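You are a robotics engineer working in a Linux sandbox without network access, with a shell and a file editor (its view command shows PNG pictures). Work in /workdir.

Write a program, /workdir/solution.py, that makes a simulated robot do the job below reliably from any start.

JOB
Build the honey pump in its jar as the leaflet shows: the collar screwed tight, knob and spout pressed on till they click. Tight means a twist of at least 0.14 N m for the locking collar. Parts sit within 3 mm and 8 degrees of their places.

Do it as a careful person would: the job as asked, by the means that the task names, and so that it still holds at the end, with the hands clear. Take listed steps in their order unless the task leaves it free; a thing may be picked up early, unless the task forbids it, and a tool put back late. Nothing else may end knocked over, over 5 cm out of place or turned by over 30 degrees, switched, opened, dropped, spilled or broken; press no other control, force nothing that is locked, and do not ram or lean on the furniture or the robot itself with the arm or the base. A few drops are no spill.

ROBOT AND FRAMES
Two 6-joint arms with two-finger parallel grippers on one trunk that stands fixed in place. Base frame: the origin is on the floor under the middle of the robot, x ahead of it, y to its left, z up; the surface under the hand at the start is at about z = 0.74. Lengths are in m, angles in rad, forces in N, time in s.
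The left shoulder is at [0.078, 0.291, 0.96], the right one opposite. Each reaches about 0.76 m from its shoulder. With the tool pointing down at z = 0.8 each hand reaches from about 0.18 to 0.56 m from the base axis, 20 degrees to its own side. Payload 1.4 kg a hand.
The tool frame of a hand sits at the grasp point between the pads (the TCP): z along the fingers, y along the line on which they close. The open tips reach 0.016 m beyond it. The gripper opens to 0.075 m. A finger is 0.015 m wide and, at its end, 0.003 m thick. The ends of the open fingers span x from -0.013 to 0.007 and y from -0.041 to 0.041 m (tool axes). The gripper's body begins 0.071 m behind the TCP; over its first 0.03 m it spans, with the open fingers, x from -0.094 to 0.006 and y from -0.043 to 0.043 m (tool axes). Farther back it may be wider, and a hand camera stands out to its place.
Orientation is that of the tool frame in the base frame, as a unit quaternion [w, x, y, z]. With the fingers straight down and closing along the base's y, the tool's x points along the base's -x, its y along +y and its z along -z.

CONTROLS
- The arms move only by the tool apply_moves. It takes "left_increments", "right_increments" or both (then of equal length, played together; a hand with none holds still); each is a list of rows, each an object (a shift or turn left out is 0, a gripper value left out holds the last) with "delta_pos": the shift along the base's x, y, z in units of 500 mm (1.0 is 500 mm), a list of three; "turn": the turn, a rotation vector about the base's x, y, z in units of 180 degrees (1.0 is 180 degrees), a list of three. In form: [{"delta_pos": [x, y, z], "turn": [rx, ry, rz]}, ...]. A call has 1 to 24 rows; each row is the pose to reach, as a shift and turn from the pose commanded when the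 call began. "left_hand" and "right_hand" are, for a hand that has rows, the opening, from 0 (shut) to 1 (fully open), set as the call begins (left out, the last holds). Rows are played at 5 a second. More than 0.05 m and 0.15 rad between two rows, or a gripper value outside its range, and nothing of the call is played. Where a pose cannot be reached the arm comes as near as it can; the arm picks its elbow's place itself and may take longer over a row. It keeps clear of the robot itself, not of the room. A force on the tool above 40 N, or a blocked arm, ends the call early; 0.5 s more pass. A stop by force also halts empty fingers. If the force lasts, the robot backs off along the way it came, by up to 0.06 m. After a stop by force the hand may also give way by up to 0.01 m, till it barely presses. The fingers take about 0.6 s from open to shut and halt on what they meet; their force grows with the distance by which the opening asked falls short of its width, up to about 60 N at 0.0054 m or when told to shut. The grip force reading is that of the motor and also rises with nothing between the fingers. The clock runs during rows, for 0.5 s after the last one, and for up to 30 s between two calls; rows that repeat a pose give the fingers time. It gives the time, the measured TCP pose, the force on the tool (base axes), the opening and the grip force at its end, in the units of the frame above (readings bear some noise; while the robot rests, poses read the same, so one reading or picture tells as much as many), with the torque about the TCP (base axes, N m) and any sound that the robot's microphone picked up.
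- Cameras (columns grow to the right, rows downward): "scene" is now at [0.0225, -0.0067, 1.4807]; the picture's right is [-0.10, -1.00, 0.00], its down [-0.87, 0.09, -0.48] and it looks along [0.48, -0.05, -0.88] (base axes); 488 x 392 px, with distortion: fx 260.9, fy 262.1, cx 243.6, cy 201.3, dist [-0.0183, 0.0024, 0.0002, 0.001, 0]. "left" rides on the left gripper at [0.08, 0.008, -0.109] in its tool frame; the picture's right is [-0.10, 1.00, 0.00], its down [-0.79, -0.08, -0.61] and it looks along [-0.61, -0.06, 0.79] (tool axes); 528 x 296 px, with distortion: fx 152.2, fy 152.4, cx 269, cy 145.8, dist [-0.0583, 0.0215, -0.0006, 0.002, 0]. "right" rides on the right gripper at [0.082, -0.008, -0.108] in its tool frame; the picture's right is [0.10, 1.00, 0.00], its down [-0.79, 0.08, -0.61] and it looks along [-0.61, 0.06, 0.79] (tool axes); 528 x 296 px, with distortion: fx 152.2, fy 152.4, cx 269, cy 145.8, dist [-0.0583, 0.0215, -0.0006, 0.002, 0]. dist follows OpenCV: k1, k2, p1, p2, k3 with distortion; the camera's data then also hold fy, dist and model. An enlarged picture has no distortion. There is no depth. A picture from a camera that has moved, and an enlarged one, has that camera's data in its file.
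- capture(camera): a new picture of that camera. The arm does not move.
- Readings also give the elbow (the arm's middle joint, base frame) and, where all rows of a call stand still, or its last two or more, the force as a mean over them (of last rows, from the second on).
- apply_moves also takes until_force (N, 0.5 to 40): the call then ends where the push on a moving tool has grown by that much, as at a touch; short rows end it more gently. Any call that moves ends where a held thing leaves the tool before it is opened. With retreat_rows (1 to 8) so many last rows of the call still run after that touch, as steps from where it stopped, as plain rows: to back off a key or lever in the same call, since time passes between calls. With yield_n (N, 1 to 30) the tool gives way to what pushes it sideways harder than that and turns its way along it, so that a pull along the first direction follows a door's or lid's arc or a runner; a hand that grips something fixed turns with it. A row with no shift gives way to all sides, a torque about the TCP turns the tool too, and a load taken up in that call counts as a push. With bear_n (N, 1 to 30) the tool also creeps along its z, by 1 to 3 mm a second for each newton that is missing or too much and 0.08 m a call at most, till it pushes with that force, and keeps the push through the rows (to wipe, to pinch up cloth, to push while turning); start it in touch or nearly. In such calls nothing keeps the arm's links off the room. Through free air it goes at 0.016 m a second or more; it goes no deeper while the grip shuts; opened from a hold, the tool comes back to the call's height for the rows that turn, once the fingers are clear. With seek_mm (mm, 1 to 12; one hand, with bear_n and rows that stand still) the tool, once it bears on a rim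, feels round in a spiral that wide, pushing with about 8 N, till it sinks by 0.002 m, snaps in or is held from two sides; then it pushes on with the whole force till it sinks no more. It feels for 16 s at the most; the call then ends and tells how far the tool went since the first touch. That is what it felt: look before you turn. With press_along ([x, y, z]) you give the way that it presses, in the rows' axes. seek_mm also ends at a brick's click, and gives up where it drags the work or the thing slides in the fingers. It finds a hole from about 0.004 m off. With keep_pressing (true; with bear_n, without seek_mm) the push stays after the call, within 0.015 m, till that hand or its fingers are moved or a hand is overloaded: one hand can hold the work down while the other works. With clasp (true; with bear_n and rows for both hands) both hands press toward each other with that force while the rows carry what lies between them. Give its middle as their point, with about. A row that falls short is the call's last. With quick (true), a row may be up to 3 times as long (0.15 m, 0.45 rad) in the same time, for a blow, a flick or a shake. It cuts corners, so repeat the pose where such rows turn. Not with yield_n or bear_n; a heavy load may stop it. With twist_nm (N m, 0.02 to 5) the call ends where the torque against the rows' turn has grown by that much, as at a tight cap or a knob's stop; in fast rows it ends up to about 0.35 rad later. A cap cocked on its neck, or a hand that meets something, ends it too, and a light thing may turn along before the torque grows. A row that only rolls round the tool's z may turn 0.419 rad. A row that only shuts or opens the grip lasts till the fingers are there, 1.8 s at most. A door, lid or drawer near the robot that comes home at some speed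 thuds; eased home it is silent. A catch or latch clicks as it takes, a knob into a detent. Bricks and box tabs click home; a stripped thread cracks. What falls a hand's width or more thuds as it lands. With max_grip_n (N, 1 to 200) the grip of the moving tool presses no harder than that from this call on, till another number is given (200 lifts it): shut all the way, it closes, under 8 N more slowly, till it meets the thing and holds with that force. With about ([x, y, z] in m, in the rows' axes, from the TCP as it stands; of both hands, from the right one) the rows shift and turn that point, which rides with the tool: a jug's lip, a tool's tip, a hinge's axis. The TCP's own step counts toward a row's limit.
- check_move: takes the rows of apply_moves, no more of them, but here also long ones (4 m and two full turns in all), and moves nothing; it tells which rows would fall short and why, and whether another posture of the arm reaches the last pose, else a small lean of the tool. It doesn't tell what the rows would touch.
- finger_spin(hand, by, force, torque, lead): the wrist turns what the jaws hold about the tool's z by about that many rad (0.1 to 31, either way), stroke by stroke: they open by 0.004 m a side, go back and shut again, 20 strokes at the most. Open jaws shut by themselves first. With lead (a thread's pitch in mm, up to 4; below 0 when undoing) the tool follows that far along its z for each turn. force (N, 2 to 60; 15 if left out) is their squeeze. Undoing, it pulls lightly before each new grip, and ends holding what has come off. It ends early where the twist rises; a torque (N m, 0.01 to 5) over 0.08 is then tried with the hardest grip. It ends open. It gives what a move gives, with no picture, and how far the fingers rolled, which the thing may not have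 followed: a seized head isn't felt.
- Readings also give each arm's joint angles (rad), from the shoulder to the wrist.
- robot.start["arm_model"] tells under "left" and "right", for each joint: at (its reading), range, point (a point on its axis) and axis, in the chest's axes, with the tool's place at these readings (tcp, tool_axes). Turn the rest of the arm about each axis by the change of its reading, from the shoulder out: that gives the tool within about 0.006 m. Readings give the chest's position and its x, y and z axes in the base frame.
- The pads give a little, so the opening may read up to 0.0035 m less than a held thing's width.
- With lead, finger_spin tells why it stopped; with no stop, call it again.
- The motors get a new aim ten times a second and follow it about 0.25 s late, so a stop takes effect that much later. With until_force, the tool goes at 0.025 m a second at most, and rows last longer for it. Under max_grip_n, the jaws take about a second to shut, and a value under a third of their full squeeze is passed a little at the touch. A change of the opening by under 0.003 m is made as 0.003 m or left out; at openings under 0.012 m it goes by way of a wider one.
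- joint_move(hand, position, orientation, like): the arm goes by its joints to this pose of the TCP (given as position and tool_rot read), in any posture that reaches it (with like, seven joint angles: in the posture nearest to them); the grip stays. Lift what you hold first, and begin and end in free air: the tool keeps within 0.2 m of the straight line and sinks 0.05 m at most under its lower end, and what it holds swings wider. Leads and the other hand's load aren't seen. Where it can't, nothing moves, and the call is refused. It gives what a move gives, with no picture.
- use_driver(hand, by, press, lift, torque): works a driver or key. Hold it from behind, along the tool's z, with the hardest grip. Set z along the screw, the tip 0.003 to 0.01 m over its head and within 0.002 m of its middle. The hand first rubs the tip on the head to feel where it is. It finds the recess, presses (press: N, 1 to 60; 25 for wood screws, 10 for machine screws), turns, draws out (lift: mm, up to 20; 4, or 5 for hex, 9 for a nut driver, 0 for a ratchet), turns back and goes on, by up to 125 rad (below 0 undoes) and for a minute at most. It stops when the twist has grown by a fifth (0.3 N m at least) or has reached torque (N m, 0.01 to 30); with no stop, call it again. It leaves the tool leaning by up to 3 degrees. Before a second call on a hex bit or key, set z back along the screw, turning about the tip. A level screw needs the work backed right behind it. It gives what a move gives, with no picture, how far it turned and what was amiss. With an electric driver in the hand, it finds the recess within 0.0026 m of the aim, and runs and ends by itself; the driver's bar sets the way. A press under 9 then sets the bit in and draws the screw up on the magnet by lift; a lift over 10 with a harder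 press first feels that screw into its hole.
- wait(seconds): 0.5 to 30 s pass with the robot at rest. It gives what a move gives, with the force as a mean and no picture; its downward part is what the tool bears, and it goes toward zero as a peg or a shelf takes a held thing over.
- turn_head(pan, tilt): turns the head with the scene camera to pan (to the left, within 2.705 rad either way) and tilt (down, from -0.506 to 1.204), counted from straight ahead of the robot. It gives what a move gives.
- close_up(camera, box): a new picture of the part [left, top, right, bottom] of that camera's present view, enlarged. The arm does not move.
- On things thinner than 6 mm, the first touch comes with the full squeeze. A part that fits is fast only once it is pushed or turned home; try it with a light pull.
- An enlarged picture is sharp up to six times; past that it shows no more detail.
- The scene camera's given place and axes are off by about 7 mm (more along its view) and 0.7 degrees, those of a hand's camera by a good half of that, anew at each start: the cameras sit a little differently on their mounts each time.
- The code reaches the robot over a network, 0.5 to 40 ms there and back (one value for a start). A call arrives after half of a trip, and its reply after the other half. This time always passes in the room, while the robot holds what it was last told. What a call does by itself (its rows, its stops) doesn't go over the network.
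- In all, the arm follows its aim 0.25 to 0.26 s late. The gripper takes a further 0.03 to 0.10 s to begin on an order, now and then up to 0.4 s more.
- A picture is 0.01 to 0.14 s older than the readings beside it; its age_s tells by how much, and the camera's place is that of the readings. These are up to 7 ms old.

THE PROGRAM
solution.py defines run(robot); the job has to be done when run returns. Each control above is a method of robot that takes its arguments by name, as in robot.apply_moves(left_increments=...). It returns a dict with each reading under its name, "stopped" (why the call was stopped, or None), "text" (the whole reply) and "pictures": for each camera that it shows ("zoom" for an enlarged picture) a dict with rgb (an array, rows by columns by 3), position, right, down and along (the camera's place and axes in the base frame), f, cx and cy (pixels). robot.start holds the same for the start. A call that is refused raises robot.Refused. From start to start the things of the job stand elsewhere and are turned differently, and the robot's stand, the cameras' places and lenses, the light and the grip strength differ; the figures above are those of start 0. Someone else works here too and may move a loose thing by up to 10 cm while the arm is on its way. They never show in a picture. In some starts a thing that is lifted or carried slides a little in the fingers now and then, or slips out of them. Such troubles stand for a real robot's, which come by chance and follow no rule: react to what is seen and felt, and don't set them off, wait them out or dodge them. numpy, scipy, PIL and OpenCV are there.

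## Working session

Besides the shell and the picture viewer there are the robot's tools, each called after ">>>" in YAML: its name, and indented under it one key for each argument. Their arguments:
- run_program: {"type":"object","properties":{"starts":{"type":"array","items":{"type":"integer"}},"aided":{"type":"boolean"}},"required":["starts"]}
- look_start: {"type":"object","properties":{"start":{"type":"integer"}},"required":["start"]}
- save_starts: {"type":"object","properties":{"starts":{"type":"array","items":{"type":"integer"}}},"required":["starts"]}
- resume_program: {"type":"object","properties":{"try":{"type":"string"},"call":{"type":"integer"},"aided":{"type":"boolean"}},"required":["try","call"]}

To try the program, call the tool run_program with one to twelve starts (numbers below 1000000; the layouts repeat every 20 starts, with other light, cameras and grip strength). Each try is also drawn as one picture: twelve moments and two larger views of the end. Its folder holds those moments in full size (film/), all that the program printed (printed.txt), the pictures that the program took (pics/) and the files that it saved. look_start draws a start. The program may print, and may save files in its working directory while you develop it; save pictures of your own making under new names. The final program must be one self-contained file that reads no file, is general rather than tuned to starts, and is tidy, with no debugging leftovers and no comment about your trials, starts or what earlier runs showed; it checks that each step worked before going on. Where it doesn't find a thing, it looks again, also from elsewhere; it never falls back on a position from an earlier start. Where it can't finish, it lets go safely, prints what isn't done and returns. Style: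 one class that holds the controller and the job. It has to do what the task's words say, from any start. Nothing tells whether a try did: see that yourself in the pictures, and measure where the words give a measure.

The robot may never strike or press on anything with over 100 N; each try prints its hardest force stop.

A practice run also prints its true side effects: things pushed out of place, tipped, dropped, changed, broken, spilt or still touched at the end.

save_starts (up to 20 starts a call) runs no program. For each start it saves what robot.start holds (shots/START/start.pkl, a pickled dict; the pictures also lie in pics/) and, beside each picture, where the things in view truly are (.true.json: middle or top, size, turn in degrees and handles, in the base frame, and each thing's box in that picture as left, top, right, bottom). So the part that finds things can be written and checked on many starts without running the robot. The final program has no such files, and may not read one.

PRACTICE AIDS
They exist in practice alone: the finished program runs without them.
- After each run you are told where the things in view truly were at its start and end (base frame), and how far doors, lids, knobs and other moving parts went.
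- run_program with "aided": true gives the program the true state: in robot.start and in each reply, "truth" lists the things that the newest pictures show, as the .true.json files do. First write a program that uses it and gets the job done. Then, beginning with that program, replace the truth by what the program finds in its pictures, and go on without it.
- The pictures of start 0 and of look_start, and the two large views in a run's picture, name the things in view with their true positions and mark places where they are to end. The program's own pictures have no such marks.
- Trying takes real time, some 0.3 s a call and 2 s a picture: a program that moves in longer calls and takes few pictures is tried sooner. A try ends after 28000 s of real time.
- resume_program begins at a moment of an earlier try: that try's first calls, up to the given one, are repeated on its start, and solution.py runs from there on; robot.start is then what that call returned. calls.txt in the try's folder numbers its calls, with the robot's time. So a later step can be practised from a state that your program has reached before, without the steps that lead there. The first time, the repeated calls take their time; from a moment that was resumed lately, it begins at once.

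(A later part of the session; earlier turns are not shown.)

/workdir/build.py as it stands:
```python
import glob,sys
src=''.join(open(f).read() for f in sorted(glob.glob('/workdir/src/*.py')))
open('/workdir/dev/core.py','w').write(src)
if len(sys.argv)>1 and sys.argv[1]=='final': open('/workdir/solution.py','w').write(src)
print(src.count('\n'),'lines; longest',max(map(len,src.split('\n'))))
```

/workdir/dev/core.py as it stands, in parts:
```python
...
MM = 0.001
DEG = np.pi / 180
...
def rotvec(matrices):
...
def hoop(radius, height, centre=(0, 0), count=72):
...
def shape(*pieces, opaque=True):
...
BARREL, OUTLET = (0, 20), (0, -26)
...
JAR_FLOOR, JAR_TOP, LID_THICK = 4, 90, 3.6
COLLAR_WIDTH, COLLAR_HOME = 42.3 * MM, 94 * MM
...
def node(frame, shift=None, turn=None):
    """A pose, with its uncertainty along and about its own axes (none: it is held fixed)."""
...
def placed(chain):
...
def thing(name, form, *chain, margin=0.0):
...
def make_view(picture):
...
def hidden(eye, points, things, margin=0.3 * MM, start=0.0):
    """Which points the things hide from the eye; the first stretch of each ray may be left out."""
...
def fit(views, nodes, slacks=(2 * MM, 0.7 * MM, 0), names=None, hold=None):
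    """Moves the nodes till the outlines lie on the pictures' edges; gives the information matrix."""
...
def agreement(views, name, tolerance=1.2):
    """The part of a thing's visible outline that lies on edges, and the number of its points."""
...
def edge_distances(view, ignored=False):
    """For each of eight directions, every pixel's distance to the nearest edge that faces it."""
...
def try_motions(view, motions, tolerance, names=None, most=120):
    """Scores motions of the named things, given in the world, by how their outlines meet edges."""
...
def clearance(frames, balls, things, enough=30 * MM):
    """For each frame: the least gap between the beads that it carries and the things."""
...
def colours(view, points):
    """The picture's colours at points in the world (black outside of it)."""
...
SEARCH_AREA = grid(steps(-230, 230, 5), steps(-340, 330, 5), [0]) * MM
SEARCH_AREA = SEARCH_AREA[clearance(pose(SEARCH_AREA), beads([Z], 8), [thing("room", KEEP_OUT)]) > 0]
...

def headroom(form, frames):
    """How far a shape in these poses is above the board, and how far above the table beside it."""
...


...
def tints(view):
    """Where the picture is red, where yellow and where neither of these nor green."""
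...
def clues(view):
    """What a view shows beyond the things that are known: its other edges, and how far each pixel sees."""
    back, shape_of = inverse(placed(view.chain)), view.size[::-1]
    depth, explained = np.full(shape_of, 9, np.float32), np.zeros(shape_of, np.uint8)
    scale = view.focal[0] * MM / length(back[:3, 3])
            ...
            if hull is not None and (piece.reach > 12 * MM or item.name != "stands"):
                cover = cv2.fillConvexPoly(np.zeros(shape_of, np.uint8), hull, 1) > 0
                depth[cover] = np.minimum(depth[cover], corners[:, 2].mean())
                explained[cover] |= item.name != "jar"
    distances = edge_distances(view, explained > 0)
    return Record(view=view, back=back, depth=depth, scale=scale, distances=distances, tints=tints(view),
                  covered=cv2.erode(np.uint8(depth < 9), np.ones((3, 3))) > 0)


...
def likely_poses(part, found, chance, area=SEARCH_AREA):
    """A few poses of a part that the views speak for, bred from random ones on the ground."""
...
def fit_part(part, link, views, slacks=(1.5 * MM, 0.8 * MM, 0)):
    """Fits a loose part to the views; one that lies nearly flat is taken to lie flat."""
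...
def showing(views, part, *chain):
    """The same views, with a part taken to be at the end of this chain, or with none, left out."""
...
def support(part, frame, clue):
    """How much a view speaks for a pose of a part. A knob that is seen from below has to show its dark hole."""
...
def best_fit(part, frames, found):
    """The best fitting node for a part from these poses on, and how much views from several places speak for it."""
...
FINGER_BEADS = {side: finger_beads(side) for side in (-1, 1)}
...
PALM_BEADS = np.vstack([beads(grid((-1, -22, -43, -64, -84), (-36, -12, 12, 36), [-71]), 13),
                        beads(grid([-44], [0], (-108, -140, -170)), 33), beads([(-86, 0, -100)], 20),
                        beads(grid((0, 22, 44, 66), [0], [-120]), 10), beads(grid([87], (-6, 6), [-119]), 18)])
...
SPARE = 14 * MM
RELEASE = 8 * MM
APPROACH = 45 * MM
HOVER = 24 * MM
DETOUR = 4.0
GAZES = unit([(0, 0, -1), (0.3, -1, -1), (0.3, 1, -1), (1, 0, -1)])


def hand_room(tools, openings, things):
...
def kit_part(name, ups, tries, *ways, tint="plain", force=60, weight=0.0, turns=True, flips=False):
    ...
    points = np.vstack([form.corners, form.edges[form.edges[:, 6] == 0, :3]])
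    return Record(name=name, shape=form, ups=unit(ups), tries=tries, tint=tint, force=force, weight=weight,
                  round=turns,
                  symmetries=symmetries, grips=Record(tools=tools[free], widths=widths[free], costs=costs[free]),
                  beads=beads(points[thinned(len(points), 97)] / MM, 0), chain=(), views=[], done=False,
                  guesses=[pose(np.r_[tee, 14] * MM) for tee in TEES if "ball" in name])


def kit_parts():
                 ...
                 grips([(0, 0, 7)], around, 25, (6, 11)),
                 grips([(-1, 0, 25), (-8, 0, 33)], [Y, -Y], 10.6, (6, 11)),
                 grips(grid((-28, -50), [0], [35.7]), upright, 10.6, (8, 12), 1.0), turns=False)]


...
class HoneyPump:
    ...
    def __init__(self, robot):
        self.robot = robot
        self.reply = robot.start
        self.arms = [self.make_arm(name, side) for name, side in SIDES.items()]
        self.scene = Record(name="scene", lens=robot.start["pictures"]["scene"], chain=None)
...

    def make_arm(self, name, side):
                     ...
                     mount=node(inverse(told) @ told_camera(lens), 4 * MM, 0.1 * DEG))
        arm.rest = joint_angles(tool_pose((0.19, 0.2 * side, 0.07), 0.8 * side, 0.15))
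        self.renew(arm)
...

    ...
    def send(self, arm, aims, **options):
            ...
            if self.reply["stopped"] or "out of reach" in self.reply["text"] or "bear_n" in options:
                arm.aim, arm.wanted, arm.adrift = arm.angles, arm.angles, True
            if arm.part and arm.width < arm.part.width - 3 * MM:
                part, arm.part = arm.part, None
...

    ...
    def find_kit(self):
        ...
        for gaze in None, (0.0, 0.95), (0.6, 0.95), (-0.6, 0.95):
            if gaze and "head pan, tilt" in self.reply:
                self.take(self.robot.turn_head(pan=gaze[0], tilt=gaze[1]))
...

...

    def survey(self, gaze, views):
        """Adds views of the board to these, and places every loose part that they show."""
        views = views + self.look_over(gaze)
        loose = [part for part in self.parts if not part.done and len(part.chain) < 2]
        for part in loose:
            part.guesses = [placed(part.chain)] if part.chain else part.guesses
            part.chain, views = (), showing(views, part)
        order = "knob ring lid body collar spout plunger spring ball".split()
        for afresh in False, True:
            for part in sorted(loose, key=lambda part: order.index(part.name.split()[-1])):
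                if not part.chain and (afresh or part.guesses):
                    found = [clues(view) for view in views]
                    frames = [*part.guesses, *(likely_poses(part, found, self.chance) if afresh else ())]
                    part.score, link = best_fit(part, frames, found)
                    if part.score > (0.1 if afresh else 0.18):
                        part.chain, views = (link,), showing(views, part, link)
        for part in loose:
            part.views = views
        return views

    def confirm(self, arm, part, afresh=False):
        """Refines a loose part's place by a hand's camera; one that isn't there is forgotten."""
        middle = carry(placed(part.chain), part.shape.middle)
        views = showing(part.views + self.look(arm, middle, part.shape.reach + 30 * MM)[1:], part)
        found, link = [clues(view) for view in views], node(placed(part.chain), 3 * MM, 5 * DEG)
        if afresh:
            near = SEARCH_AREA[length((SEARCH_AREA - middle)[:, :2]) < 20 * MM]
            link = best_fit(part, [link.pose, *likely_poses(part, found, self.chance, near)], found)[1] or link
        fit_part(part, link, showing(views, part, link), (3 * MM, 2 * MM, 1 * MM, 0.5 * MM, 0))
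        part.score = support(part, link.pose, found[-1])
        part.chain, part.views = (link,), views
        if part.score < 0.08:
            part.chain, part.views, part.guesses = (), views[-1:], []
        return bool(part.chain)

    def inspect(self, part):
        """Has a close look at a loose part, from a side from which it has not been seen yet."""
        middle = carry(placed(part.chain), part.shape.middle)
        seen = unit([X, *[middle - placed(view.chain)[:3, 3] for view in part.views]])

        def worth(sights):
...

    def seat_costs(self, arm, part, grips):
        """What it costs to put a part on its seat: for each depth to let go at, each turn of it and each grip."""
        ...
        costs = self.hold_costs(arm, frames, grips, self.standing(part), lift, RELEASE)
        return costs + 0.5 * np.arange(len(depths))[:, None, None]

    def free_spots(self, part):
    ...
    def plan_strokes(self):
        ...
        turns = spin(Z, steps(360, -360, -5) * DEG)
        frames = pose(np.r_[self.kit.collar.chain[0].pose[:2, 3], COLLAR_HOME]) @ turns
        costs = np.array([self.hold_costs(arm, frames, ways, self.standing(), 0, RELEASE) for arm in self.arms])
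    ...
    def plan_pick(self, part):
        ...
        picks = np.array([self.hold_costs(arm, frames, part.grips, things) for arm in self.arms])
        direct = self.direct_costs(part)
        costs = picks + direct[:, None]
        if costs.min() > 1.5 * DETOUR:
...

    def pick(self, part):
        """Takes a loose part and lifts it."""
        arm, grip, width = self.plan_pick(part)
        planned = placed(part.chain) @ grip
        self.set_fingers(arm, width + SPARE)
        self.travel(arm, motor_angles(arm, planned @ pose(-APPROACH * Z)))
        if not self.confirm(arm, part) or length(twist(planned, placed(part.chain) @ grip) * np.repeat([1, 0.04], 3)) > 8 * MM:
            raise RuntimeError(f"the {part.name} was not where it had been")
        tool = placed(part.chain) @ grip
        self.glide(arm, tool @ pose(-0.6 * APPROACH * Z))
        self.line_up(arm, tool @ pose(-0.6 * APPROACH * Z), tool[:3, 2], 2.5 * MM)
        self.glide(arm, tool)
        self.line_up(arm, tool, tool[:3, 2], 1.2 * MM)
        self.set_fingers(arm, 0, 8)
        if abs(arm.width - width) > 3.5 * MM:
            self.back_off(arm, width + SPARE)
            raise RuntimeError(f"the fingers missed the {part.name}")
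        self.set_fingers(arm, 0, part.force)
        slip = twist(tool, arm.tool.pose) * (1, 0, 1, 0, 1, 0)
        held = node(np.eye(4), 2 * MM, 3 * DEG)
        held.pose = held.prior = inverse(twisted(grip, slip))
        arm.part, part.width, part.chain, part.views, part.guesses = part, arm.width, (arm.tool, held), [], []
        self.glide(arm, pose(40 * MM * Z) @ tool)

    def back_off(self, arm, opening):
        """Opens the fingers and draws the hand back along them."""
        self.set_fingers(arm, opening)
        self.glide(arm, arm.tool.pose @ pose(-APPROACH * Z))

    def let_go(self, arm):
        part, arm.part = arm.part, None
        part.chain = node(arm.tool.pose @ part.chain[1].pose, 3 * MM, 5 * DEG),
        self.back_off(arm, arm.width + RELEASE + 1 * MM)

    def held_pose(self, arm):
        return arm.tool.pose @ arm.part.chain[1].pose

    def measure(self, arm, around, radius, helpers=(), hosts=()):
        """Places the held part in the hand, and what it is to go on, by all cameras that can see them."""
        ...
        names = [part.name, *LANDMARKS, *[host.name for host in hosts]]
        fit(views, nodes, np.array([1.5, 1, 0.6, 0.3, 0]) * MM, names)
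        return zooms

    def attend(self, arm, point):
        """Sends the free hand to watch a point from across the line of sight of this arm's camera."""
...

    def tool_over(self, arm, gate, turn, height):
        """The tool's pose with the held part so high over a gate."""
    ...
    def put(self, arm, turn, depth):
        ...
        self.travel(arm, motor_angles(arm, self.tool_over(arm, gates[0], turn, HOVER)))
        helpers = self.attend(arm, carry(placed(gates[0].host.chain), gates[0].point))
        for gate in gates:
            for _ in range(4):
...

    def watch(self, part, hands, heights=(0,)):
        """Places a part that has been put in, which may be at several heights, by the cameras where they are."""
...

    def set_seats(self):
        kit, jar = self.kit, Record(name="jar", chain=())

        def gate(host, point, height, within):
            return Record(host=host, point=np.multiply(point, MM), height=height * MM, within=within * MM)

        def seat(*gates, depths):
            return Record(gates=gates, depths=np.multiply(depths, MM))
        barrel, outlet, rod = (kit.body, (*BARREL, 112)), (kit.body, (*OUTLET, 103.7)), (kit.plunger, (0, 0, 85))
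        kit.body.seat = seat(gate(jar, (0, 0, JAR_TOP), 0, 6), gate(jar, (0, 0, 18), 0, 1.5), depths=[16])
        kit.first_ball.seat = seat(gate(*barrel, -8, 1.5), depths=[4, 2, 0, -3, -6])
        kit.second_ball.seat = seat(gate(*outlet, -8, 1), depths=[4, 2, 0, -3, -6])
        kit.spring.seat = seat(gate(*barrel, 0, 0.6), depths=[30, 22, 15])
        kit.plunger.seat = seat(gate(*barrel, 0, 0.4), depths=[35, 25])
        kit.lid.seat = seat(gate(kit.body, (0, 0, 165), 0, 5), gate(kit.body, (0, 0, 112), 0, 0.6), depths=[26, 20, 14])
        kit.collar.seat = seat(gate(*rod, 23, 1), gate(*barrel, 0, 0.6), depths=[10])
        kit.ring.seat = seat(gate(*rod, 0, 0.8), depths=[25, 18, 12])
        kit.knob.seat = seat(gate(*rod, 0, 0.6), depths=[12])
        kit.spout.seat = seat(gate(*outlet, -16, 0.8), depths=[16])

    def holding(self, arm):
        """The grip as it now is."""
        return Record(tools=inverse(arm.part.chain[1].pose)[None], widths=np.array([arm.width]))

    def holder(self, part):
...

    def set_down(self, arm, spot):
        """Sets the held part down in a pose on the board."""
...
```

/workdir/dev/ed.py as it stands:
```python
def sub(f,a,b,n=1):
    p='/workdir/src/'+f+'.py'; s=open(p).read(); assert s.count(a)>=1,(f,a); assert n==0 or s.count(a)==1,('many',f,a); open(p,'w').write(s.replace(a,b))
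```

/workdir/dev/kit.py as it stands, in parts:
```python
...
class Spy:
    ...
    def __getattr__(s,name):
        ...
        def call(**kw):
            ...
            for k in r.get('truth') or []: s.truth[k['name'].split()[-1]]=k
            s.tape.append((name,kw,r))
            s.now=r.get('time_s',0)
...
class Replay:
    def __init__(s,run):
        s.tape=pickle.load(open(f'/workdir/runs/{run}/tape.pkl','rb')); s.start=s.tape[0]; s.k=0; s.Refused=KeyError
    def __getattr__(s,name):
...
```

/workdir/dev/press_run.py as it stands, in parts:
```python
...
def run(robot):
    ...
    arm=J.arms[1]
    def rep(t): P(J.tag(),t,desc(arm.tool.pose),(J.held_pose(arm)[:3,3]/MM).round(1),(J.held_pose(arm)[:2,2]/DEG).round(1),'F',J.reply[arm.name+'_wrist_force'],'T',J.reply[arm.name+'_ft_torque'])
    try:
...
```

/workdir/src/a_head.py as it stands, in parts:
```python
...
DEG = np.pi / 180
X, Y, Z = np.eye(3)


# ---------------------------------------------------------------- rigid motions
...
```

```bash
cd /workdir && cat > /tmp/e2.py <<'E'
import sys,re; sys.path.insert(0,'/workdir/dev')
from ed import sub
def cut(f,a,b,new):
    p='/workdir/src/'+f+'.py'; s=open(p).read(); i=s.index(a); j=s.index(b,i) if b else len(s); open(p,'w').write(s[:i]+new+s[j:])
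# clues without depth
sub('d_wfind','''    """What a view shows beyond the things that are known: its other edges, and how far each pixel sees."""
    back, shape_of = inverse(placed(view.chain)), view.size[::-1]
    depth, explained = np.full(shape_of, 9, np.float32), np.zeros(shape_of, np.uint8)''','''    """What a view shows beyond the things that are known: its other edges, and which pixels those things cover."""
    back = inverse(placed(view.chain))
    covered, explained = np.zeros((2, *view.size[::-1]), np.uint8)''')
sub('d_wfind','''                cover = cv2.fillConvexPoly(np.zeros(shape_of, np.uint8), hull, 1) > 0
                depth[cover] = np.minimum(depth[cover], corners[:, 2].mean())
                explained[cover] |= item.name != "jar"
    distances = edge_distances(view, explained > 0)
    return Record(view=view, back=back, depth=depth, scale=scale, distances=distances, tints=tints(view),
                  covered=cv2.erode(np.uint8(depth < 9), np.ones((3, 3))) > 0)''','''                for mask in [covered] if item.name == "jar" else [covered, explained]:
                    cv2.fillConvexPoly(mask, hull, 1)
    return Record(view=view, back=back, scale=scale, distances=edge_distances(view, explained > 0), tints=tints(view),
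                  covered=cv2.erode(covered, np.ones((3, 3))) > 0)''')
sub('d_wfind','''def headroom(form''','''def on_pump(frame):
    """Whether a part in this pose is in the jar or over it."""
    return (np.abs(frame[:2, 3]) < (44 * MM, 70 * MM)).all()


def headroom(form''')
sub('f_grips','grips([(-1, 0, 25), (-8, 0, 33)], [Y, -Y], 10.6, (6, 11)),','grips([(-1, 0, 25)], [Y, -Y], 10.6, (6, 11)),')
sub('f_grips','''    return Record(name=name, shape=form, ups=unit(ups), tries=tries, tint=tint, force=force, weight=weight,
                  round=turns,
''','''    return Record(name=name, shape=form, ups=unit(ups), tries=tries, tint=tint, force=force, weight=weight, round=turns,
''')
sub('f_grips','chain=(), views=[], done=False,','chain=(), views=[], tried=[], done=False,')
sub('f_grips','DETOUR = 4.0\n','DETOUR = 4.0\nATTEMPTS = 8\nTIGHT = 0.25\n')
# survey
cut('i_survey','    def survey(self','    def inspect','''    def survey(self, gaze, views):
        """Adds views of the board to these, and places every loose part that they show."""
        views = views + self.look_over(gaze)
        loose = [part for part in self.parts if not part.done and len(part.chain) < 2]
        for part in loose:
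            part.guesses = [placed(part.chain)] if part.chain else part.guesses
            part.chain, views = (), showing(views, part)
        order = "knob ring lid body collar spout plunger spring ball".split()
        for afresh in False, True:
            for part in sorted(loose, key=lambda part: order.index(part.name.split()[-1])):
                if not part.chain and (afresh or part.guesses):
                    found = [clues(view) for view in views]
                    frames = [*part.guesses, *(likely_poses(part, found, self.chance) if afresh else ())]
                    part.score, link = best_fit(part, frames, found)
                    if part.score > (0.1 if afresh else 0.18):
                        part.chain, views = (link,), showing(views, part, link)
        for part in loose:
            part.views = views
        return views

    def confirm(self, arm, part, afresh=False):
        """Refines a loose part's place by a hand's camera; one that isn't there is forgotten."""
        if on_pump(placed(part.chain)):
            return self.watch(part, placed(part.chain), [arm])
        middle = carry(placed(part.chain), part.shape.middle)
        views = showing(part.views + self.look(arm, middle, part.shape.reach + 30 * MM)[1:], part)
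        found, link = [clues(view) for view in views], node(placed(part.chain), 3 * MM, 5 * DEG)
        if afresh:
            near = SEARCH_AREA[length((SEARCH_AREA - middle)[:, :2]) < 20 * MM]
            link = best_fit(part, [link.pose, *likely_poses(part, found, self.chance, near)], found)[1] or link
        fit_part(part, link, showing(views, part, link), (3 * MM, 2 * MM, 1 * MM, 0.5 * MM, 0))
        part.score = support(part, link.pose, found[-1])
        part.chain, part.views = (link,), views
        if part.score < 0.08:
            part.chain, part.views, part.guesses = (), views[-1:], []
        return bool(part.chain)

    def watch(self, part, frame, hands):
        """Places a part that is on the pump, near a pose; one that the cameras don't show there is forgotten."""
        link = node(frame, *part.seat.play)
        around, radius = carry(frame, part.shape.middle), part.shape.reach + 25 * MM
        views = [self.look(hand, around, radius)[1] for hand in hands] + [self.snap(self.scene, around, radius)]
        views = showing(views, part, link)
        shifts = grid(steps(-4, 4, 1), steps(-4, 4, 1), steps(-8, 16, 1)) * MM
        scores = sum(try_motions(view, pose(shifts), 1.5, [part.name]) for view in views) - 10 * length(shifts)
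        link.pose = link.prior = pose(shifts[scores.argmax()]) @ frame
        fit(views, [link], np.array([1.5, 1, 0.6, 0]) * MM, [part.name])
        part.score = agreement(views, part.name)[0]
        part.chain = (link,) if part.score > 0.3 else ()
        self.shown = views
        return bool(part.chain)

''')
cut('i_survey','    def inspect',None,'''    def view_closely(self, point, distances, worth, **options):
        """Sends the nearer hand, or else the other one, to look at a point; gives those that got there."""
        for arm in sorted(self.arms, key=lambda arm: length(arm.foot[:3, 3] - point)):
            self.park(self.other(arm))
            if not arm.part and self.go_to_watch(arm, point, distances, worth, **options):
                return [arm]
        return []

    def inspect(self, part):
        """Has a close look at a loose part, from a side from which it has not been seen yet."""
        middle = carry(placed(part.chain), part.shape.middle)
        seen = unit([X, *[middle - placed(view.chain)[:3, 3] for view in part.views]])

        def worth(sights):
            return np.minimum(angle_between(sights[:, None, :3, 2], seen).min(1), 0.6)
        hands = self.view_closely(middle, (0.26, 0.32, 0.4), worth, screens=self.standing(part))
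        return not hands or self.confirm(hands[0], part, afresh=True)

    def locate(self, part):
        views = []
        for gaze in GAZES:
            if part.chain and self.inspect(part):
                return
            views = self.survey(gaze, views + part.views[-1:] * (len(part.views) == 1))
        if not part.chain or not self.inspect(part):
            raise RuntimeError(f"the {part.name} was not found")

    def find_parts(self):
        views = []
        for gaze in GAZES:
            if not all(part.chain for part in self.parts):
                views = self.survey(gaze, views)
''')
sub('j_plan','''        return costs + 0.5 * np.arange(len(depths))[:, None, None]
''','''        askew = part.seat.clicks & (length(carry(grips.tools, 8 * MM * Z)[:, :2]) > 14 * MM)
        return costs + 0.5 * np.arange(len(depths))[:, None, None] + np.where(askew, np.inf, 0)
''')
sub('j_plan','''    def seat_costs(''','''    def rest_pose(self, part):
        """Where a part comes to rest on its seat."""
        frame = self.gate_pose(part.seat.gates[-1])
        frame[2, 3] = part.seat.height
        return frame

    def seat_costs(''')
sub('j_plan','''        direct = self.direct_costs(part)
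        costs = picks''','''        for way in part.tried:
            picks += 2 * (angle_between((frames[:, None] @ part.grips.tools)[..., :3, 2], way) < 20 * DEG)
        direct = self.direct_costs(part)
        costs = picks''')
# handling
cut('k_handle','    def pick(self','    def back_off','''    def pick(self, part):
        """Takes a loose part and lifts it."""
        arm, grip, width = self.plan_pick(part)
        planned = placed(part.chain) @ grip
        part.tried.append(planned[:3, 2])
        self.set_fingers(arm, width + SPARE)
        self.travel(arm, motor_angles(arm, planned @ pose(-APPROACH * Z)))
        if not self.confirm(arm, part) or length(twist(planned, placed(part.chain) @ grip) * REACH) > 8 * MM:
            raise RuntimeError(f"the {part.name} was not where it had been")
        tool = placed(part.chain) @ grip
        self.close_in(arm, tool)
        self.grasp(arm, width, part.force)
        slip = twist(tool, arm.tool.pose) * (1, 0, 1, 0, 1, 0)
        held = node(inverse(twisted(grip, slip)), 2 * MM, 3 * DEG)
        arm.part, part.width, part.chain, part.views, part.guesses = part, arm.width, (arm.tool, held), [], []
        self.lift(arm)
        part.tried.pop()

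    def close_in(self, arm, tool):
        """Brings the open fingers along their length to a grip."""
        for back, within in (0.6 * APPROACH, 2.5 * MM), (0, 1.2 * MM):
            self.glide(arm, tool @ pose(-back * Z))
            self.line_up(arm, tool @ pose(-back * Z), tool[:3, 2], within)

    def grasp(self, arm, width, force):
        """Shuts the fingers gently, and then firmly if they have met something of this width."""
        self.set_fingers(arm, 0, 8)
        if abs(arm.width - width) > 3.5 * MM:
            self.back_off(arm, width + SPARE)
            raise RuntimeError("the fingers missed the part")
        self.set_fingers(arm, 0, force)

    def lift(self, arm):
        """Raises the held part straight up, clear of what it stood on."""
        held, top = self.held_pose(arm), self.gate_pose(arm.part.seat.gates[0])[2, 3] + HOVER
        self.glide(arm, pose((top - held[2, 3] if on_pump(held) else 40 * MM) * Z) @ true_links(arm, arm.wanted)[6])

''')
sub('a_head','X, Y, Z = np.eye(3)\n','X, Y, Z = np.eye(3)\nREACH = np.repeat([1, 0.04], 3)\n')
sub('k_handle','''        fit(views, nodes, np.array([1.5, 1, 0.6, 0.3, 0]) * MM, names)
''','''        fit(views, nodes, np.array([1.5, 1, 0.6, 0.3, 0]) * MM, names)
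        for link in nodes[2 + len(helpers):]:
            link.prior = link.pose
''')
cut('k_handle','    def attend(','    def tool_over','''    def attend(self, arm, point, descent):
        """Sends the free hand to watch a point from across the line of sight of this arm, which is to descend."""
        helper, own = self.other(arm), unit(point - placed(arm.chain)[:3, 3])
        lowered = [thing(item.name, item.shape, node(pose(-descent * Z)), *item.chain, margin=5 * MM)
                   for item in arm.things]

        def worth(sights):
            return np.abs(np.cross(sights[:, :3, 2], own)[:, 2]) + 0.3 * sights[:, 2, 2]
        return [helper] * self.go_to_watch(helper, point, (0.24, 0.28, 0.33, 0.4), worth, lowered)

''')
sub('k_handle','''        helpers = self.attend(arm, carry(placed(gates[0].host.chain), gates[0].point))
''','''        descent = self.held_pose(arm)[2, 3] - self.gate_pose(gates[-1])[2, 3] + depth
        helpers = self.attend(arm, carry(placed(gates[-1].host.chain), gates[-1].point).clip(None, (1, 1, 1))
                              .clip((-1, -1, 0.1)), descent)
''')
cut('k_handle','    def watch(',None,'''    def press(self, arm, turn, depth):
        """Pushes the held part home, harder by steps and then rocking it, till it clicks."""
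        part, gate = arm.part, arm.part.seat.gates[-1]
        rocks = [spin(axis, 2.5 * DEG) for axis in (Y, -Y, X, -X)]
        for arm.push, rock in [(push, np.eye(4)) for push in range(8, 41, 4)] + [(40, rock) for rock in rocks]:
            if self.clicked or not self.glide(arm, self.tool_over(arm, gate, rock @ turn, -depth)):
                break
        arm.push = 0.0
        self.glide(arm, self.tool_over(arm, gate, turn, part.seat.height - self.gate_pose(gate)[2, 3]))
''')
cut('l_job','    def set_seats','    def holding','''    def set_seats(self):
        """For each part: the gates that it passes, how deep it may be let go, and the height at which it rests."""
        kit, jar = self.kit, Record(name="jar", chain=())

        def gate(host, point, height, within):
            return Record(host=host, point=np.multiply(point, MM), height=height * MM, within=within * MM)

        def seat(height, depths, *gates, clicks=False, shades=None, play=((0.8, 0.8, 3), 2.5)):
            return Record(height=height * MM, depths=np.multiply(depths, MM), gates=gates, clicks=clicks, shades=shades,
                          play=(np.multiply(play[0], MM), np.multiply(play[1], DEG)))
        barrel, outlet, rod = (kit.body, (*BARREL, 112)), (kit.body, (*OUTLET, 103.7)), (kit.plunger, (0, 0, 85))
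        kit.body.seat = seat(4.3, [16], gate(jar, (0, 0, JAR_TOP), 0, 6), gate(jar, (0, 0, 18), 0, 1.5),
                             play=((0.6, 0.6, 0.05), (0.05, 0.05, 1)))
        kit.first_ball.seat = seat(20, [4, 2, 0, -3, -6], gate(*barrel, -8, 1.5), shades=(4, 13.8))
        kit.second_ball.seat = seat(20, [4, 2, 0, -3, -6], gate(*outlet, -8, 1), shades=(4, 10.7))
        kit.spring.seat = seat(28, [30, 22, 15], gate(*barrel, 0, 0.6), shades=(10.2, 13.8))
        kit.plunger.seat = seat(83, [35, 25], gate(*barrel, 0, 0.4))
        kit.lid.seat = seat(90.3, [26, 20, 14], gate(kit.body, (0, 0, 165), 0, 5), gate(kit.body, (0, 0, 112), 0, 0.6))
        kit.collar.seat = seat(100.2, [14, 10], gate(*rod, 23, 1), gate(*barrel, 0, 0.6))
        kit.ring.seat = seat(120.4, [25, 18, 12], gate(*rod, 0, 0.8))
        kit.knob.seat = seat(158, [11], gate(*rod, 0, 0.6), clicks=True)
        kit.spout.seat = seat(108.4, [17], gate(*outlet, -16, 0.8), clicks=True)

''')
cut('l_job','    def set_down',None,'''    def set_down(self, arm, spots, costs=0.0, limit=np.inf):
        """Sets the held part down at the best of some spots, if that costs less than a limit."""
        part = arm.part
        frames = spots[:, None] @ part.symmetries
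        costs = self.hold_costs(arm, frames, self.holding(arm), self.standing(part))[..., 0].T + costs
        if costs.min(initial=np.inf) >= limit:
            return False
        tool = frames[np.unravel_index(costs.T.argmin(), costs.T.shape)] @ inverse(part.chain[1].pose)
        self.travel(arm, motor_angles(arm, pose(35 * MM * Z) @ tool))
        self.glide(arm, pose(-1 * MM * Z) @ tool)
        self.let_go(arm)
        return True

    def bring(self, part):
        """Gets a part into a hand that can put it on its seat; gives the arm, the part's turn and its depth."""
        for regrips in range(5):
            if not self.holder(part):
                self.locate(part)
                self.pick(part)
            arm = self.holder(part)
            self.measure(arm, carry(self.held_pose(arm), part.shape.middle), part.shape.reach + 25 * MM)
            costs = self.seat_costs(arm, part, self.holding(arm))[..., 0]
            if costs.min() > 11 and self.set_down(arm, *self.detours(part, self.direct_costs(part))[:2], costs.min()):
                continue
            if np.isfinite(costs.min()):
                depth, turn = np.unravel_index(costs.argmin(), costs.shape)
                return arm, part.symmetries[turn], part.seat.depths[depth]
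        raise RuntimeError(f"no grip was found with which the {part.name} goes in")

    def peer(self, part):
        """Looks down a tube for a part: the metal that it shades is as bright as the tube's rim while it is bare."""
        gate, rest = part.seat.gates[0], self.rest_pose(part)
        mouth, (inner, outer) = carry(placed(gate.host.chain), gate.point), part.seat.shades
        for arm in self.view_closely(mouth, (0.17, 0.2, 0.24), lambda sights: -40 * sights[:, 2, 2],
                                     squints=steps(-40, 40, 20) * DEG):
            view = self.look(arm, mouth, 30 * MM)[1]
            shaded = carry(rest, hoop(inner, 0) * MM)
            shaded = shaded[~hidden(placed(view.chain)[:3, 3], shaded, view.things)]
            self.shown = view, shaded, mouth + hoop(outer, 0) * MM
            return not len(shaded) or colours(view, shaded).mean() < 0.6 * colours(view, self.shown[2]).mean()
        return False

    def seated(self, part, hands=()):
        """Whether the cameras show a part on its seat, and it has clicked if it should."""
        rest = self.rest_pose(part)
        if part.seat.shades:
            part.chain = ()
            return self.peer(part)
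        hands = hands or self.view_closely(carry(rest, part.shape.middle).clip((-1, -1, 0.1)), (0.2, 0.25, 0.3),
                                           lambda sights: -np.abs(sights[:, 2, 2] + 0.6))
        if not self.watch(part, rest, hands):
            return False
        off = twist(rest, placed(part.chain)) / (3 * MM, 3 * MM, 3 * MM, 6 * DEG, 6 * DEG, 5 * DEG)
        return np.abs(off[:5 if part.round else 6]).max() < 1 and (self.clicked or not part.seat.clicks)

    def install(self, part):
        """Puts a part on its seat and sees that it is there."""
        if not part.released or self.holder(part) or not self.seated(part):
            part.released = False
            arm, turn, depth = self.bring(part)
            self.clicked, part.released = False, True
            helpers = self.put(arm, turn, depth)
            if part.seat.clicks:
                self.press(arm, turn, depth)
            self.let_go(arm)
            if not self.seated(part, [arm, *helpers]):
                raise RuntimeError(f"the {part.name} is not home")
        part.done = True

    def twist_test(self, arm, stroke):
        """The twist that the collar stands in a short turn, beyond what that turn takes with open fingers."""
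        twists = []
        for opening in COLLAR_WIDTH + RELEASE, 0:
            self.drive(arm, stroke[:1])
            self.set_fingers(arm, opening, 25)
            self.drive(arm, stroke[1:2], 0.2)
            twists.append(self.reply[arm.name + "_ft_torque"][2])
        self.set_fingers(arm, COLLAR_WIDTH + RELEASE)
        return twists[1] - twists[0]

    def turn_collar(self, arm, stroke):
        """One stroke and the way back with open fingers; tells whether the collar went along to its end."""
        self.grasp(arm, COLLAR_WIDTH, 22)
        arm.push = 4.0
        free = self.drive(arm, stroke[::2], 0.9, twist_nm=0.3)
        arm.push = 0.0
        self.set_fingers(arm, COLLAR_WIDTH + RELEASE)
        reached = length(stroke - arm.angles).argmin()
        self.drive(arm, [*stroke[reached:0:-2], stroke[0]])
        return free

    def tighten(self, collar):
        """Screws the collar down till it is tight. One that sticks before it is down is first turned back."""
        arm, grips = self.plan_strokes()
        self.set_fingers(arm, COLLAR_WIDTH + RELEASE)
        home = pose(np.r_[self.rest_pose(collar)[:2, 3], COLLAR_HOME])
        self.travel(arm, motor_angles(arm, home @ grips[0] @ pose(-APPROACH * Z)))
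        self.look(arm, home[:3, 3], 50 * MM)
        self.close_in(arm, home @ grips[0])
        stroke = np.array([motor_angles(arm, home @ grip) for grip in grips])
        for _ in range(400 // len(stroke)):
            if not self.turn_collar(arm, stroke) and self.twist_test(arm, stroke) > TIGHT:
                break
        else:
            raise RuntimeError("the collar does not come tight")
        self.back_off(arm, COLLAR_WIDTH + RELEASE)
        collar.seat.height = COLLAR_HOME
        if not self.seated(collar):
            raise RuntimeError("the collar is tight, but not down on the lid")

    def stand_down(self):
        """Clears the hands from the work; what they hold is set down on the board."""
        for arm in self.arms:
            arm.push = 0.0
            with contextlib.suppress(RuntimeError, self.robot.Refused):
                if arm.part:
                    self.lift(arm)
                    self.set_down(arm, self.free_spots(arm.part))
                elif self.gaps(arm, arm.angles[None], self.standing())[0] < 10 * MM:
                    self.back_off(arm, arm.width + RELEASE)
        for arm in self.arms:
            with contextlib.suppress(RuntimeError, self.robot.Refused):
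                self.park(arm)

    def persist(self, step, *arguments):
        """Tries a step till it works; tells whether it did."""
        for _ in range(ATTEMPTS):
            try:
                step(*arguments)
                return True
            except (RuntimeError, self.robot.Refused) as trouble:
                print(f"Trouble: {trouble}.")
                self.stand_down()
        return False

    def build(self):
        tasks = [("find the kit", self.find_kit), ("find the parts", self.find_parts)]
        for part in self.parts:
            tasks.append((f"fit the {part.name}", self.install, part))
            if part is self.kit.collar:
                tasks.append(("tighten the collar", self.tighten, part))
        while tasks and self.persist(*tasks[0][1:]):
            tasks.pop(0)
        self.stand_down()
        print("Not done: " + ", ".join(task[0] for task in tasks) if tasks else "The pump is built.")


def run(robot):
    HoneyPump(robot).build()
''')
sub('f_grips','tried=[], done=False,','tried=[],\n                  released=False, done=False,')
sub('k_handle','''carry(placed(gates[-1].host.chain), gates[-1].point).clip(None, (1, 1, 1))
                              .clip((-1, -1, 0.1)), descent)''','''carry(placed(gates[-1].host.chain), gates[-1].point).clip((-1, -1, 0.1)), descent)''')
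E
python3 /tmp/e2.py && python3 build.py && cd dev && python3 -c "import core"
```

```text
1863 lines; longest 126
```

```bash
cd /workdir && cat > /tmp/e3.py <<'E'
import sys,re; sys.path.insert(0,'/workdir/dev')
from ed import sub
open('/workdir/dev/ed.py','a').write('''def cut(f,a,b,new):
    p='/workdir/src/'+f+'.py'; s=open(p).read(); i=s.index(a); j=s.index(b,i) if b else len(s); open(p,'w').write(s[:i]+new+s[j:])
''')
sub('g_control','''        arm.rest = joint''','''        arm.aim, arm.wanted, arm.adrift = arm.angles, arm.angles, True
        arm.rest = joint''')
sub('g_control','''        self.reply = robot.start
''','''        self.troubles = RuntimeError, ValueError, robot.Refused
        self.reply = robot.start
''')
sub('l_job','contextlib.suppress(RuntimeError, self.robot.Refused)','contextlib.suppress(*self.troubles)',0)
sub('l_job','except (RuntimeError, self.robot.Refused) as','except self.troubles as')
sub('j_plan','np.r_[self.kit.collar.chain[0].pose[:2, 3], COLLAR_HOME]','np.r_[self.rest_pose(self.kit.collar)[:2, 3], COLLAR_HOME]')
sub('l_job','costs.min() > 11 and','costs.min() > 20 and')
sub('l_job','for regrips in range(5):','for _ in range(5):')
sub('l_job','''        if not part.released or self.holder(part) or not self.seated(part):
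            part.released = False
            arm, turn, depth = self.bring(part)
            self.clicked, part.released = False, True
''','''        elsewhere = not part.offered or self.holder(part) or (part.chain and not on_pump(placed(part.chain)))
        if elsewhere or not self.seated(part):
            arm, turn, depth = self.bring(part)
            self.clicked, part.offered = False, True
''')
sub('f_grips','released=False','offered=False')
sub('l_job',' One that sticks before it is down is first turned back.','')
sub('k_handle','''        for arm.push, rock in [(push, np.eye(4)) for push in range(8, 41, 4)] + [(40, rock) for rock in rocks]:
''','''        for push, rock in [(push, np.eye(4)) for push in range(8, 41, 4)] + [(40, rock) for rock in rocks]:
            arm.push = push
''')
E
python3 /tmp/e3.py && python3 build.py && cat > dev/job.py <<'E'
"""dev harness: logs the methods, saves overlays and states"""
import sys; sys.path.insert(0,'/workdir/dev')
from kit import *
import kit
SHOTS=[]; LOG=[None]
def truth_err(J,part):
    T=truth_of(J.layout); n=part.name.split()[-1]
    if n not in T or n=='ball' or 'jar' not in T or not part.chain: return ''
    o=np.array(T['jar']['centre'])*(1,1,0)+(0,0,.754); F=placed(part.chain)
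    tilt=angle_between(F[:3,2],Z)/DEG; tt=T[n].get('tilt',0)
    if n in('ring','spring'): tilt=min(tilt,180-tilt); tt=min(tt,180-tt)
    return '%.1f/%.0f'%(length(carry(F,part.shape.middle)+o-T[n]['centre'])/MM,tilt-tt)
def layout_of(): return int(os.getcwd().split('start')[-1].split('_')[0])%20
def save_state(J,name):
    r,t=J.robot,J.troubles; J.robot=J.troubles=J.shown=None
    keep=[p.views for p in J.parts]
    with open(name+'.pkl','wb') as f: pickle.dump((J,r.n),f)
    J.robot,J.troubles=r,t; P(f'== state {name} at call {r.n}')
def desc(t): return 'tilt %.0f head %.0f'%(angle_between(t[:3,2],-Z)/DEG,np.arctan2(t[1,2],t[0,2])/DEG)
def P(*a): print(*a,flush=True,file=LOG[0] or sys.stdout)
def where(part):
    if not part.chain: return 'nowhere'
    F=placed(part.chain); return f"{(F[:3,3]/MM).round(1)} {(rotvec(F[:3,:3])/DEG).round(1) if not part.round else (F[:3,2]).round(2)}"
class Job(HoneyPump):
    verbose=1
    def tag(s): return f'[{s.robot.n}]'
    def shot(s,views,text,names=None):
        for k,v in enumerate(views):
            im=draw(v,1,rad=.55,text=f'{s.robot.n} {text}' if not k else '',names=names)
            views[k]=v; SHOTS.append(cv2.resize(im,(round(im.shape[1]*296/im.shape[0]),296)))
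        os.makedirs('s',exist_ok=True); cv2.imwrite(f's/{s.robot.n:04d}.jpg',np.hstack(SHOTS),[1,90]); SHOTS.clear()
    def take(s,reply):
        super().take(reply)
        extra=[l[:110] for l in reply['text'].split('\n') if not l.startswith(('time_s','left_','right_','chest','head pan','left joints','right joints'))]
        if extra: P(s.tag(),'!!',extra,[a.angles.round(2) for a in s.arms] if 'reach' in reply['text'] else '')
    def persist(s,step,*a):
        name=step.__name__+('_'+a[0].name.replace(' ','_') if a else ''); s.finished=getattr(s,'finished',[])
        if name in s.finished: return True
        def logged(*a):
            try: step(*a)
            except Exception as e:
                tb=traceback.extract_tb(e.__traceback__)
                P(s.tag(),'TROUBLE',name,repr(e)[:200],' < '.join(f.name for f in tb[::-1] if f.filename.endswith('core.py')))
                if not isinstance(e,RuntimeError): P(traceback.format_exc())
                s.trouble_count=getattr(s,'trouble_count',0)+1
                if s.trouble_count>s.most_troubles: raise KeyError('too many troubles')
                raise
        ok=super().persist(logged,*a)
        P(s.tag(),'DONE' if ok else 'FAILED',name,'t=%.0f'%s.robot.now)
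        if ok:
            s.finished.append(name)
            if name!='find_kit': save_state(s,name.replace('install_',''))
        return ok
    def survey(s,gaze,views):
        V=super().survey(gaze,views)
        P(s.tag(),'survey',' | '.join(f'{p.name[:4]} {p.score:.2f} {truth_err(s,p)}' for p in s.parts if not p.done and len(p.chain)<2))
        mont([draw(v,1,rad=.6) for v in V[-8:]],f'survey{s.robot.n}.png',4,1); return V
    def confirm(s,arm,part,afresh=False):
        was=placed(part.chain); r=super().confirm(arm,part,afresh)
        if on_pump(was): return r
        P(s.tag(),'confirm',part.name,arm.name,'%.2f'%part.score,truth_err(s,part),mm(twist(was,placed(part.chain))) if r else 'GONE')
        s.shot(showing(part.views[-1:],part,*(part.chain or (node(was),))),f'{part.name} {part.score:.2f}'); return r
    def plan_pick(s,part):
        t=time.process_time(); arm,g,w=r=super().plan_pick(part); P(s.tag(),'plan',part.name,arm.name,np.round(s.cost,2),'w %.1f'%(w/MM),desc(placed(part.chain)@g),'at',where(part),'%.0fs'%(time.process_time()-t)); return r
    def set_down(s,arm,*a):
        part=arm.part; r=super().set_down(arm,*a); P(s.tag(),'set_down',r,where(part),a[2:]); return r
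    def put(s,arm,turn,depth):
        P(s.tag(),'put',arm.part.name,arm.name,desc(s.tool_over(arm,arm.part.seat.gates[0],turn,0)),depth/MM,'cost %.1f'%s.seat_costs(arm,arm.part,s.holding(arm)).min())
        h=super().put(arm,turn,depth); P(s.tag(),'  in, offset',(s.offset(arm,arm.part.seat.gates[-1],turn)/MM).round(1),'helpers',len(h)); return h
    def line_up(s,arm,tool,direction,within,point=(0,0,0)):
        e=lambda: ((carry(arm.tool.pose,point)-carry(tool,point))/MM).round(1)
        n=s.robot.n; m0=e()
        try: super().line_up(arm,tool,direction,within,point)
        finally:
            if s.verbose and s.robot.n>n: P(s.tag(),'  line_up',s.robot.n-n,m0,'->',e())
    def watch(s,part,frame,hands):
        r=super().watch(part,frame,hands); V=s.shown
        P(s.tag(),'watch',part.name,'%.2f'%part.score,where(part),np.round([agreement([v],part.name)[0] for v in V],2)); s.shot(V,'watch '+part.name); return r
    def peer(s,part):
        s.shown=None; r=super().peer(part)
        if s.shown:
            v,a,b=s.shown; B=colours(v,b).mean(1); A=colours(v,a).mean(1) if len(a) else np.zeros(1)
            P(s.tag(),'peer',part.name,r,'n',len(a),'spot %.0f rim %.0f/%.0f ratio %.2f'%(A.mean(),B.mean(),np.median(B),A.mean()/B.mean()),'eye',(placed(v.chain)[:3,3]/MM).round())
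            s.shot([v],'peer '+part.name,names=['x']); pickle.dump((slim(v),a,b),open(f'peer{s.robot.n}_{part.name[:2]}_{int(part.offered)}.pk','wb'))
        else: P(s.tag(),'peer',part.name,'NO POSTURE')
        return r
    def install(s,part):
        if part.seat.shades and not part.offered and s.references: s.peer(part)
        super().install(part)
    def twist_test(s,arm,stroke):
        t=super().twist_test(arm,stroke); P(s.tag(),'twist_test %.2f'%t); return t
    def turn_collar(s,arm,stroke):
        v,s.verbose=s.verbose,0
        try: r=super().turn_collar(arm,stroke)
        finally: s.verbose=v
        P(s.tag(),'  stroke',arm.name,len(stroke),r); return r
    def glide(s,arm,tool,*a,**k):
        r=super().glide(arm,tool,*a,**k)
        if s.verbose>1 or not r or arm.push: P(s.tag(),'  glide',arm.push,((arm.tool.pose-tool)[:3,3]/MM).round(1),'F',s.reply[arm.name+'_wrist_force'],s.reply[arm.name+'_ft_torque'])
        return r
    def grasp(s,arm,width,force):
        try: super().grasp(arm,width,force)
        finally:
            if s.verbose: P(s.tag(),'  grasp %.1f -> %.1f  %.0fN'%(width/MM,arm.width/MM,s.reply[arm.name+'_grasp_force']))
    def measure(s,arm,around,radius,helpers=(),hosts=()):
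        held=arm.part.chain[1]; was=held.pose; F0=s.held_pose(arm); H=[placed(h.chain) for h in hosts]; V=super().measure(arm,around,radius,helpers,hosts)
        d=held.pose@inverse(was); F=s.held_pose(arm)
        P(s.tag(),'measure',arm.part.name,'slip',mm(twist(np.eye(4),d)),'at',(F[:3,3]/MM).round(1),(F[:2,2]/DEG).round(1),'agree',np.round([agreement([v],arm.part.name)[0] for v in V],2),*[f'host {where(h)}' for h in hosts if h.chain])
        s.shot(V,'measure '+arm.part.name); return V
def resume(robot,path):
    spy=Spy(robot); J,spy.n=pickle.load(open('/workdir/runs/'+path+'.pkl','rb')); J.robot=spy; J.troubles=RuntimeError,ValueError,robot.Refused
    refresh(J); J.reply=robot.start; return spy,J
def refresh(J):
    for p,q in zip(J.parts,kit_parts()):
        for k,v in vars(q).items():
            if k not in('chain','views','done','guesses','offered','tried') or not hasattr(p,k): setattr(p,k,v)
    J.set_seats(); J.trouble_count=0
def offline(path):
    J,n=pickle.load(open('/workdir/runs/'+path+'.pkl','rb')); J.robot=Record(n=n); refresh(J); return J
def near(J,arm,q,w=None,within=.06):
    f=true_links(arm,q); w=arm.width if w is None else w
    for it in J.standing():
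        it=Record(**{**vars(it),'margin':0})
        r=[min(clearance(f[6]@pose(s*w/2*Y),FINGER_BEADS[s],[it],.1) for s in(-1,1)),clearance(f[6],PALM_BEADS,[it],.1)]+[clearance(f[k],b,[it],.1) for k,b in LIMB_BEADS.items()]
        if min(r)<within: print('   ',it.name,(np.array(r)/MM).round())
def play(robot,state=None,references=False,most=6,verbose=1):
    t0=time.time(); LOG[0]=open('log.txt','w')
    if state: spy,J=resume(robot,state)
    else: spy=Spy(robot); J=Job(spy); J.layout=layout_of()
    J.references,J.most_troubles,J.verbose=references,most,verbose
    try: J.build()
    except Exception as e: P(traceback.format_exc()); print('CRASH',repr(e))
    print('real %.0f cpu %.0f'%(time.time()-t0,time.process_time()))
E
sed -i 's/s.tape.append((name,kw,r))/pass/' dev/kit.py
cat > solution.py <<'E'
import sys; sys.path.insert(0,'/workdir/dev')
from job import *
def run(robot): play(robot,references=True,most=4)
E
ls -la runs/035_start3/*.pkl runs/023_start3/*.pkl; df -h /workdir | tail -1; du -sh runs
```

```text
1866 lines; longest 126
-rw-r--r-- 1 agent agent 25578239 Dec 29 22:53 runs/023_start3/body.pkl
-rw-r--r-- 1 agent agent 25578241 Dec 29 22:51 runs/023_start3/brought.pkl
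-rw-r--r-- 1 agent agent 25577439 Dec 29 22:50 runs/023_start3/survey.pkl
-rw-r--r-- 1 agent agent 25974465 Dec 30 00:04 runs/035_start3/knob.pkl
-rw-r--r-- 1 agent agent 25975586 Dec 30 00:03 runs/035_start3/knob_held.pkl
-rw-r--r-- 1 agent agent 25975758 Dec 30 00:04 runs/035_start3/knob_on.pkl
/dev/vda        252G  4.4G   77G   6% /
1.9G	runs
```

```bash
cd /workdir && python3 - <<'E'
p='dev/job.py'; s=open(p).read()
s=s.replace('''def save_state(J,name):''','''class Slim(pickle.Pickler):
    def persistent_id(s,o): return 'T' if isinstance(o,np.ndarray) and o.dtype==np.float32 and o.ndim==3 and o.shape[2]==3 and o.shape[0]>200 else None
class Fat(pickle.Unpickler):
    def persistent_load(s,pid): return None
def load(path):
    J,n=Fat(open('/workdir/runs/'+path+'.pkl','rb')).load(); T={}
    for p in J.parts:
        for v in p.views:
            if v.tensor is None:
                if id(v.rgb) not in T: T[id(v.rgb)]=make_view(dict(rgb=v.rgb,f=1,cx=0,cy=0,position=Z,right=X,down=Y,along=Z)).tensor
                v.tensor=T[id(v.rgb)]
    return J,n
def save_state(J,name):''')
s=s.replace("pickle.dump((J,r.n),f)","Slim(f).dump((J,r.n))").replace("    keep=[p.views for p in J.parts]\n","")
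s=s.replace("pickle.load(open('/workdir/runs/'+path+'.pkl','rb'))","load(path)")
open(p,'w').write(s)
E
cat > /tmp/t.py <<'E'
import sys; sys.path.insert(0,'/workdir/dev')
from job import *
J=offline('024_start3/body')
for a in J.arms: a.push=0.
T=[truth_of(l)['jar']['centre'] for l in range(20)]
for xy in sorted({tuple(t[:2]) for t in T}):
    kitp=pose((*xy,.754)); J.set_kit(kitp); out=[]
    for a in J.arms: a.angles=a.rest; a.flaws=FLAW_MEAN; J.renew(a)
    J.follow=lambda arm,route: out.append((arm.name,(true_links(arm,route[-1])[6]@arm.mount.pose)[:3,3],desc(true_links(arm,route[-1])[6]))) or True
    J.park=lambda a:None
    for y in .02,-.026:
        m=np.array([0,y,.116]); t=time.time()
        J.view_closely(m,(.17,.2,.24),lambda s:-40*s[:,2,2],squints=steps(-40,40,20)*DEG)
        print(xy,y,out[-1][0],'%.0f'%(angle_between(out[-1][1]-m,Z)/DEG),out[-1][2],'%.1fs'%(time.time()-t),end=' | ')
    print()
E
python3 /tmp/t.py
```

```text
(0.415, -0.085) 0.02 right 0 tilt 15 head 119 0.1s | (0.415, -0.085) -0.026 right 0 tilt 15 head 119 0.1s | 
(0.465, -0.135) 0.02 right 0 tilt 15 head 104 0.1s | (0.465, -0.135) -0.026 right 0 tilt 15 head 104 0.1s | 
(0.465, -0.035) 0.02 right 0 tilt 15 head 105 0.1s | (0.465, -0.035) -0.026 right 0 tilt 15 head 105 0.1s | 
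(0.465, 0.015) 0.02 left 0 tilt 15 head -105 0.1s | (0.465, 0.015) -0.026 right 0 tilt 15 head 105 0.1s | 
(0.515, -0.185) 0.02 right 0 tilt 15 head 90 0.1s | (0.515, -0.185) -0.026 right 0 tilt 15 head 90 0.1s | 
(0.515, -0.135) 0.02 right 0 tilt 15 head 90 0.1s | (0.515, -0.135) -0.026 right 0 tilt 15 head 90 0.1s | 
(0.515, -0.085) 0.02 right 0 tilt 15 head 90 0.1s | (0.515, -0.085) -0.026 right 0 tilt 15 head 90 0.1s | 
(0.515, -0.035) 0.02 right 0 tilt 15 head 90 0.1s | (0.515, -0.035) -0.026 right 0 tilt 15 head 90 0.1s | 
(0.565, -0.085) 0.02 right 0 tilt 15 head -30 0.1s | (0.565, -0.085) -0.026 right 0 tilt 15 head 74 0.1s | 
(0.565, 0.015) 0.02 left 0 tilt 25 head -38 0.1s | (0.565, 0.015) -0.026 right 0 tilt 25 head 38 0.1s | 
(0.565, 0.065) 0.02 left 0 tilt 25 head -38 0.1s | (0.565, 0.065) -0.026 left 0 tilt 25 head -38 0.1s | 
(0.615, -0.085) 0.02 right 0 tilt 42 head 22 0.1s | (0.615, -0.085) -0.026 right 0 tilt 25 head 23 0.1s | 
```

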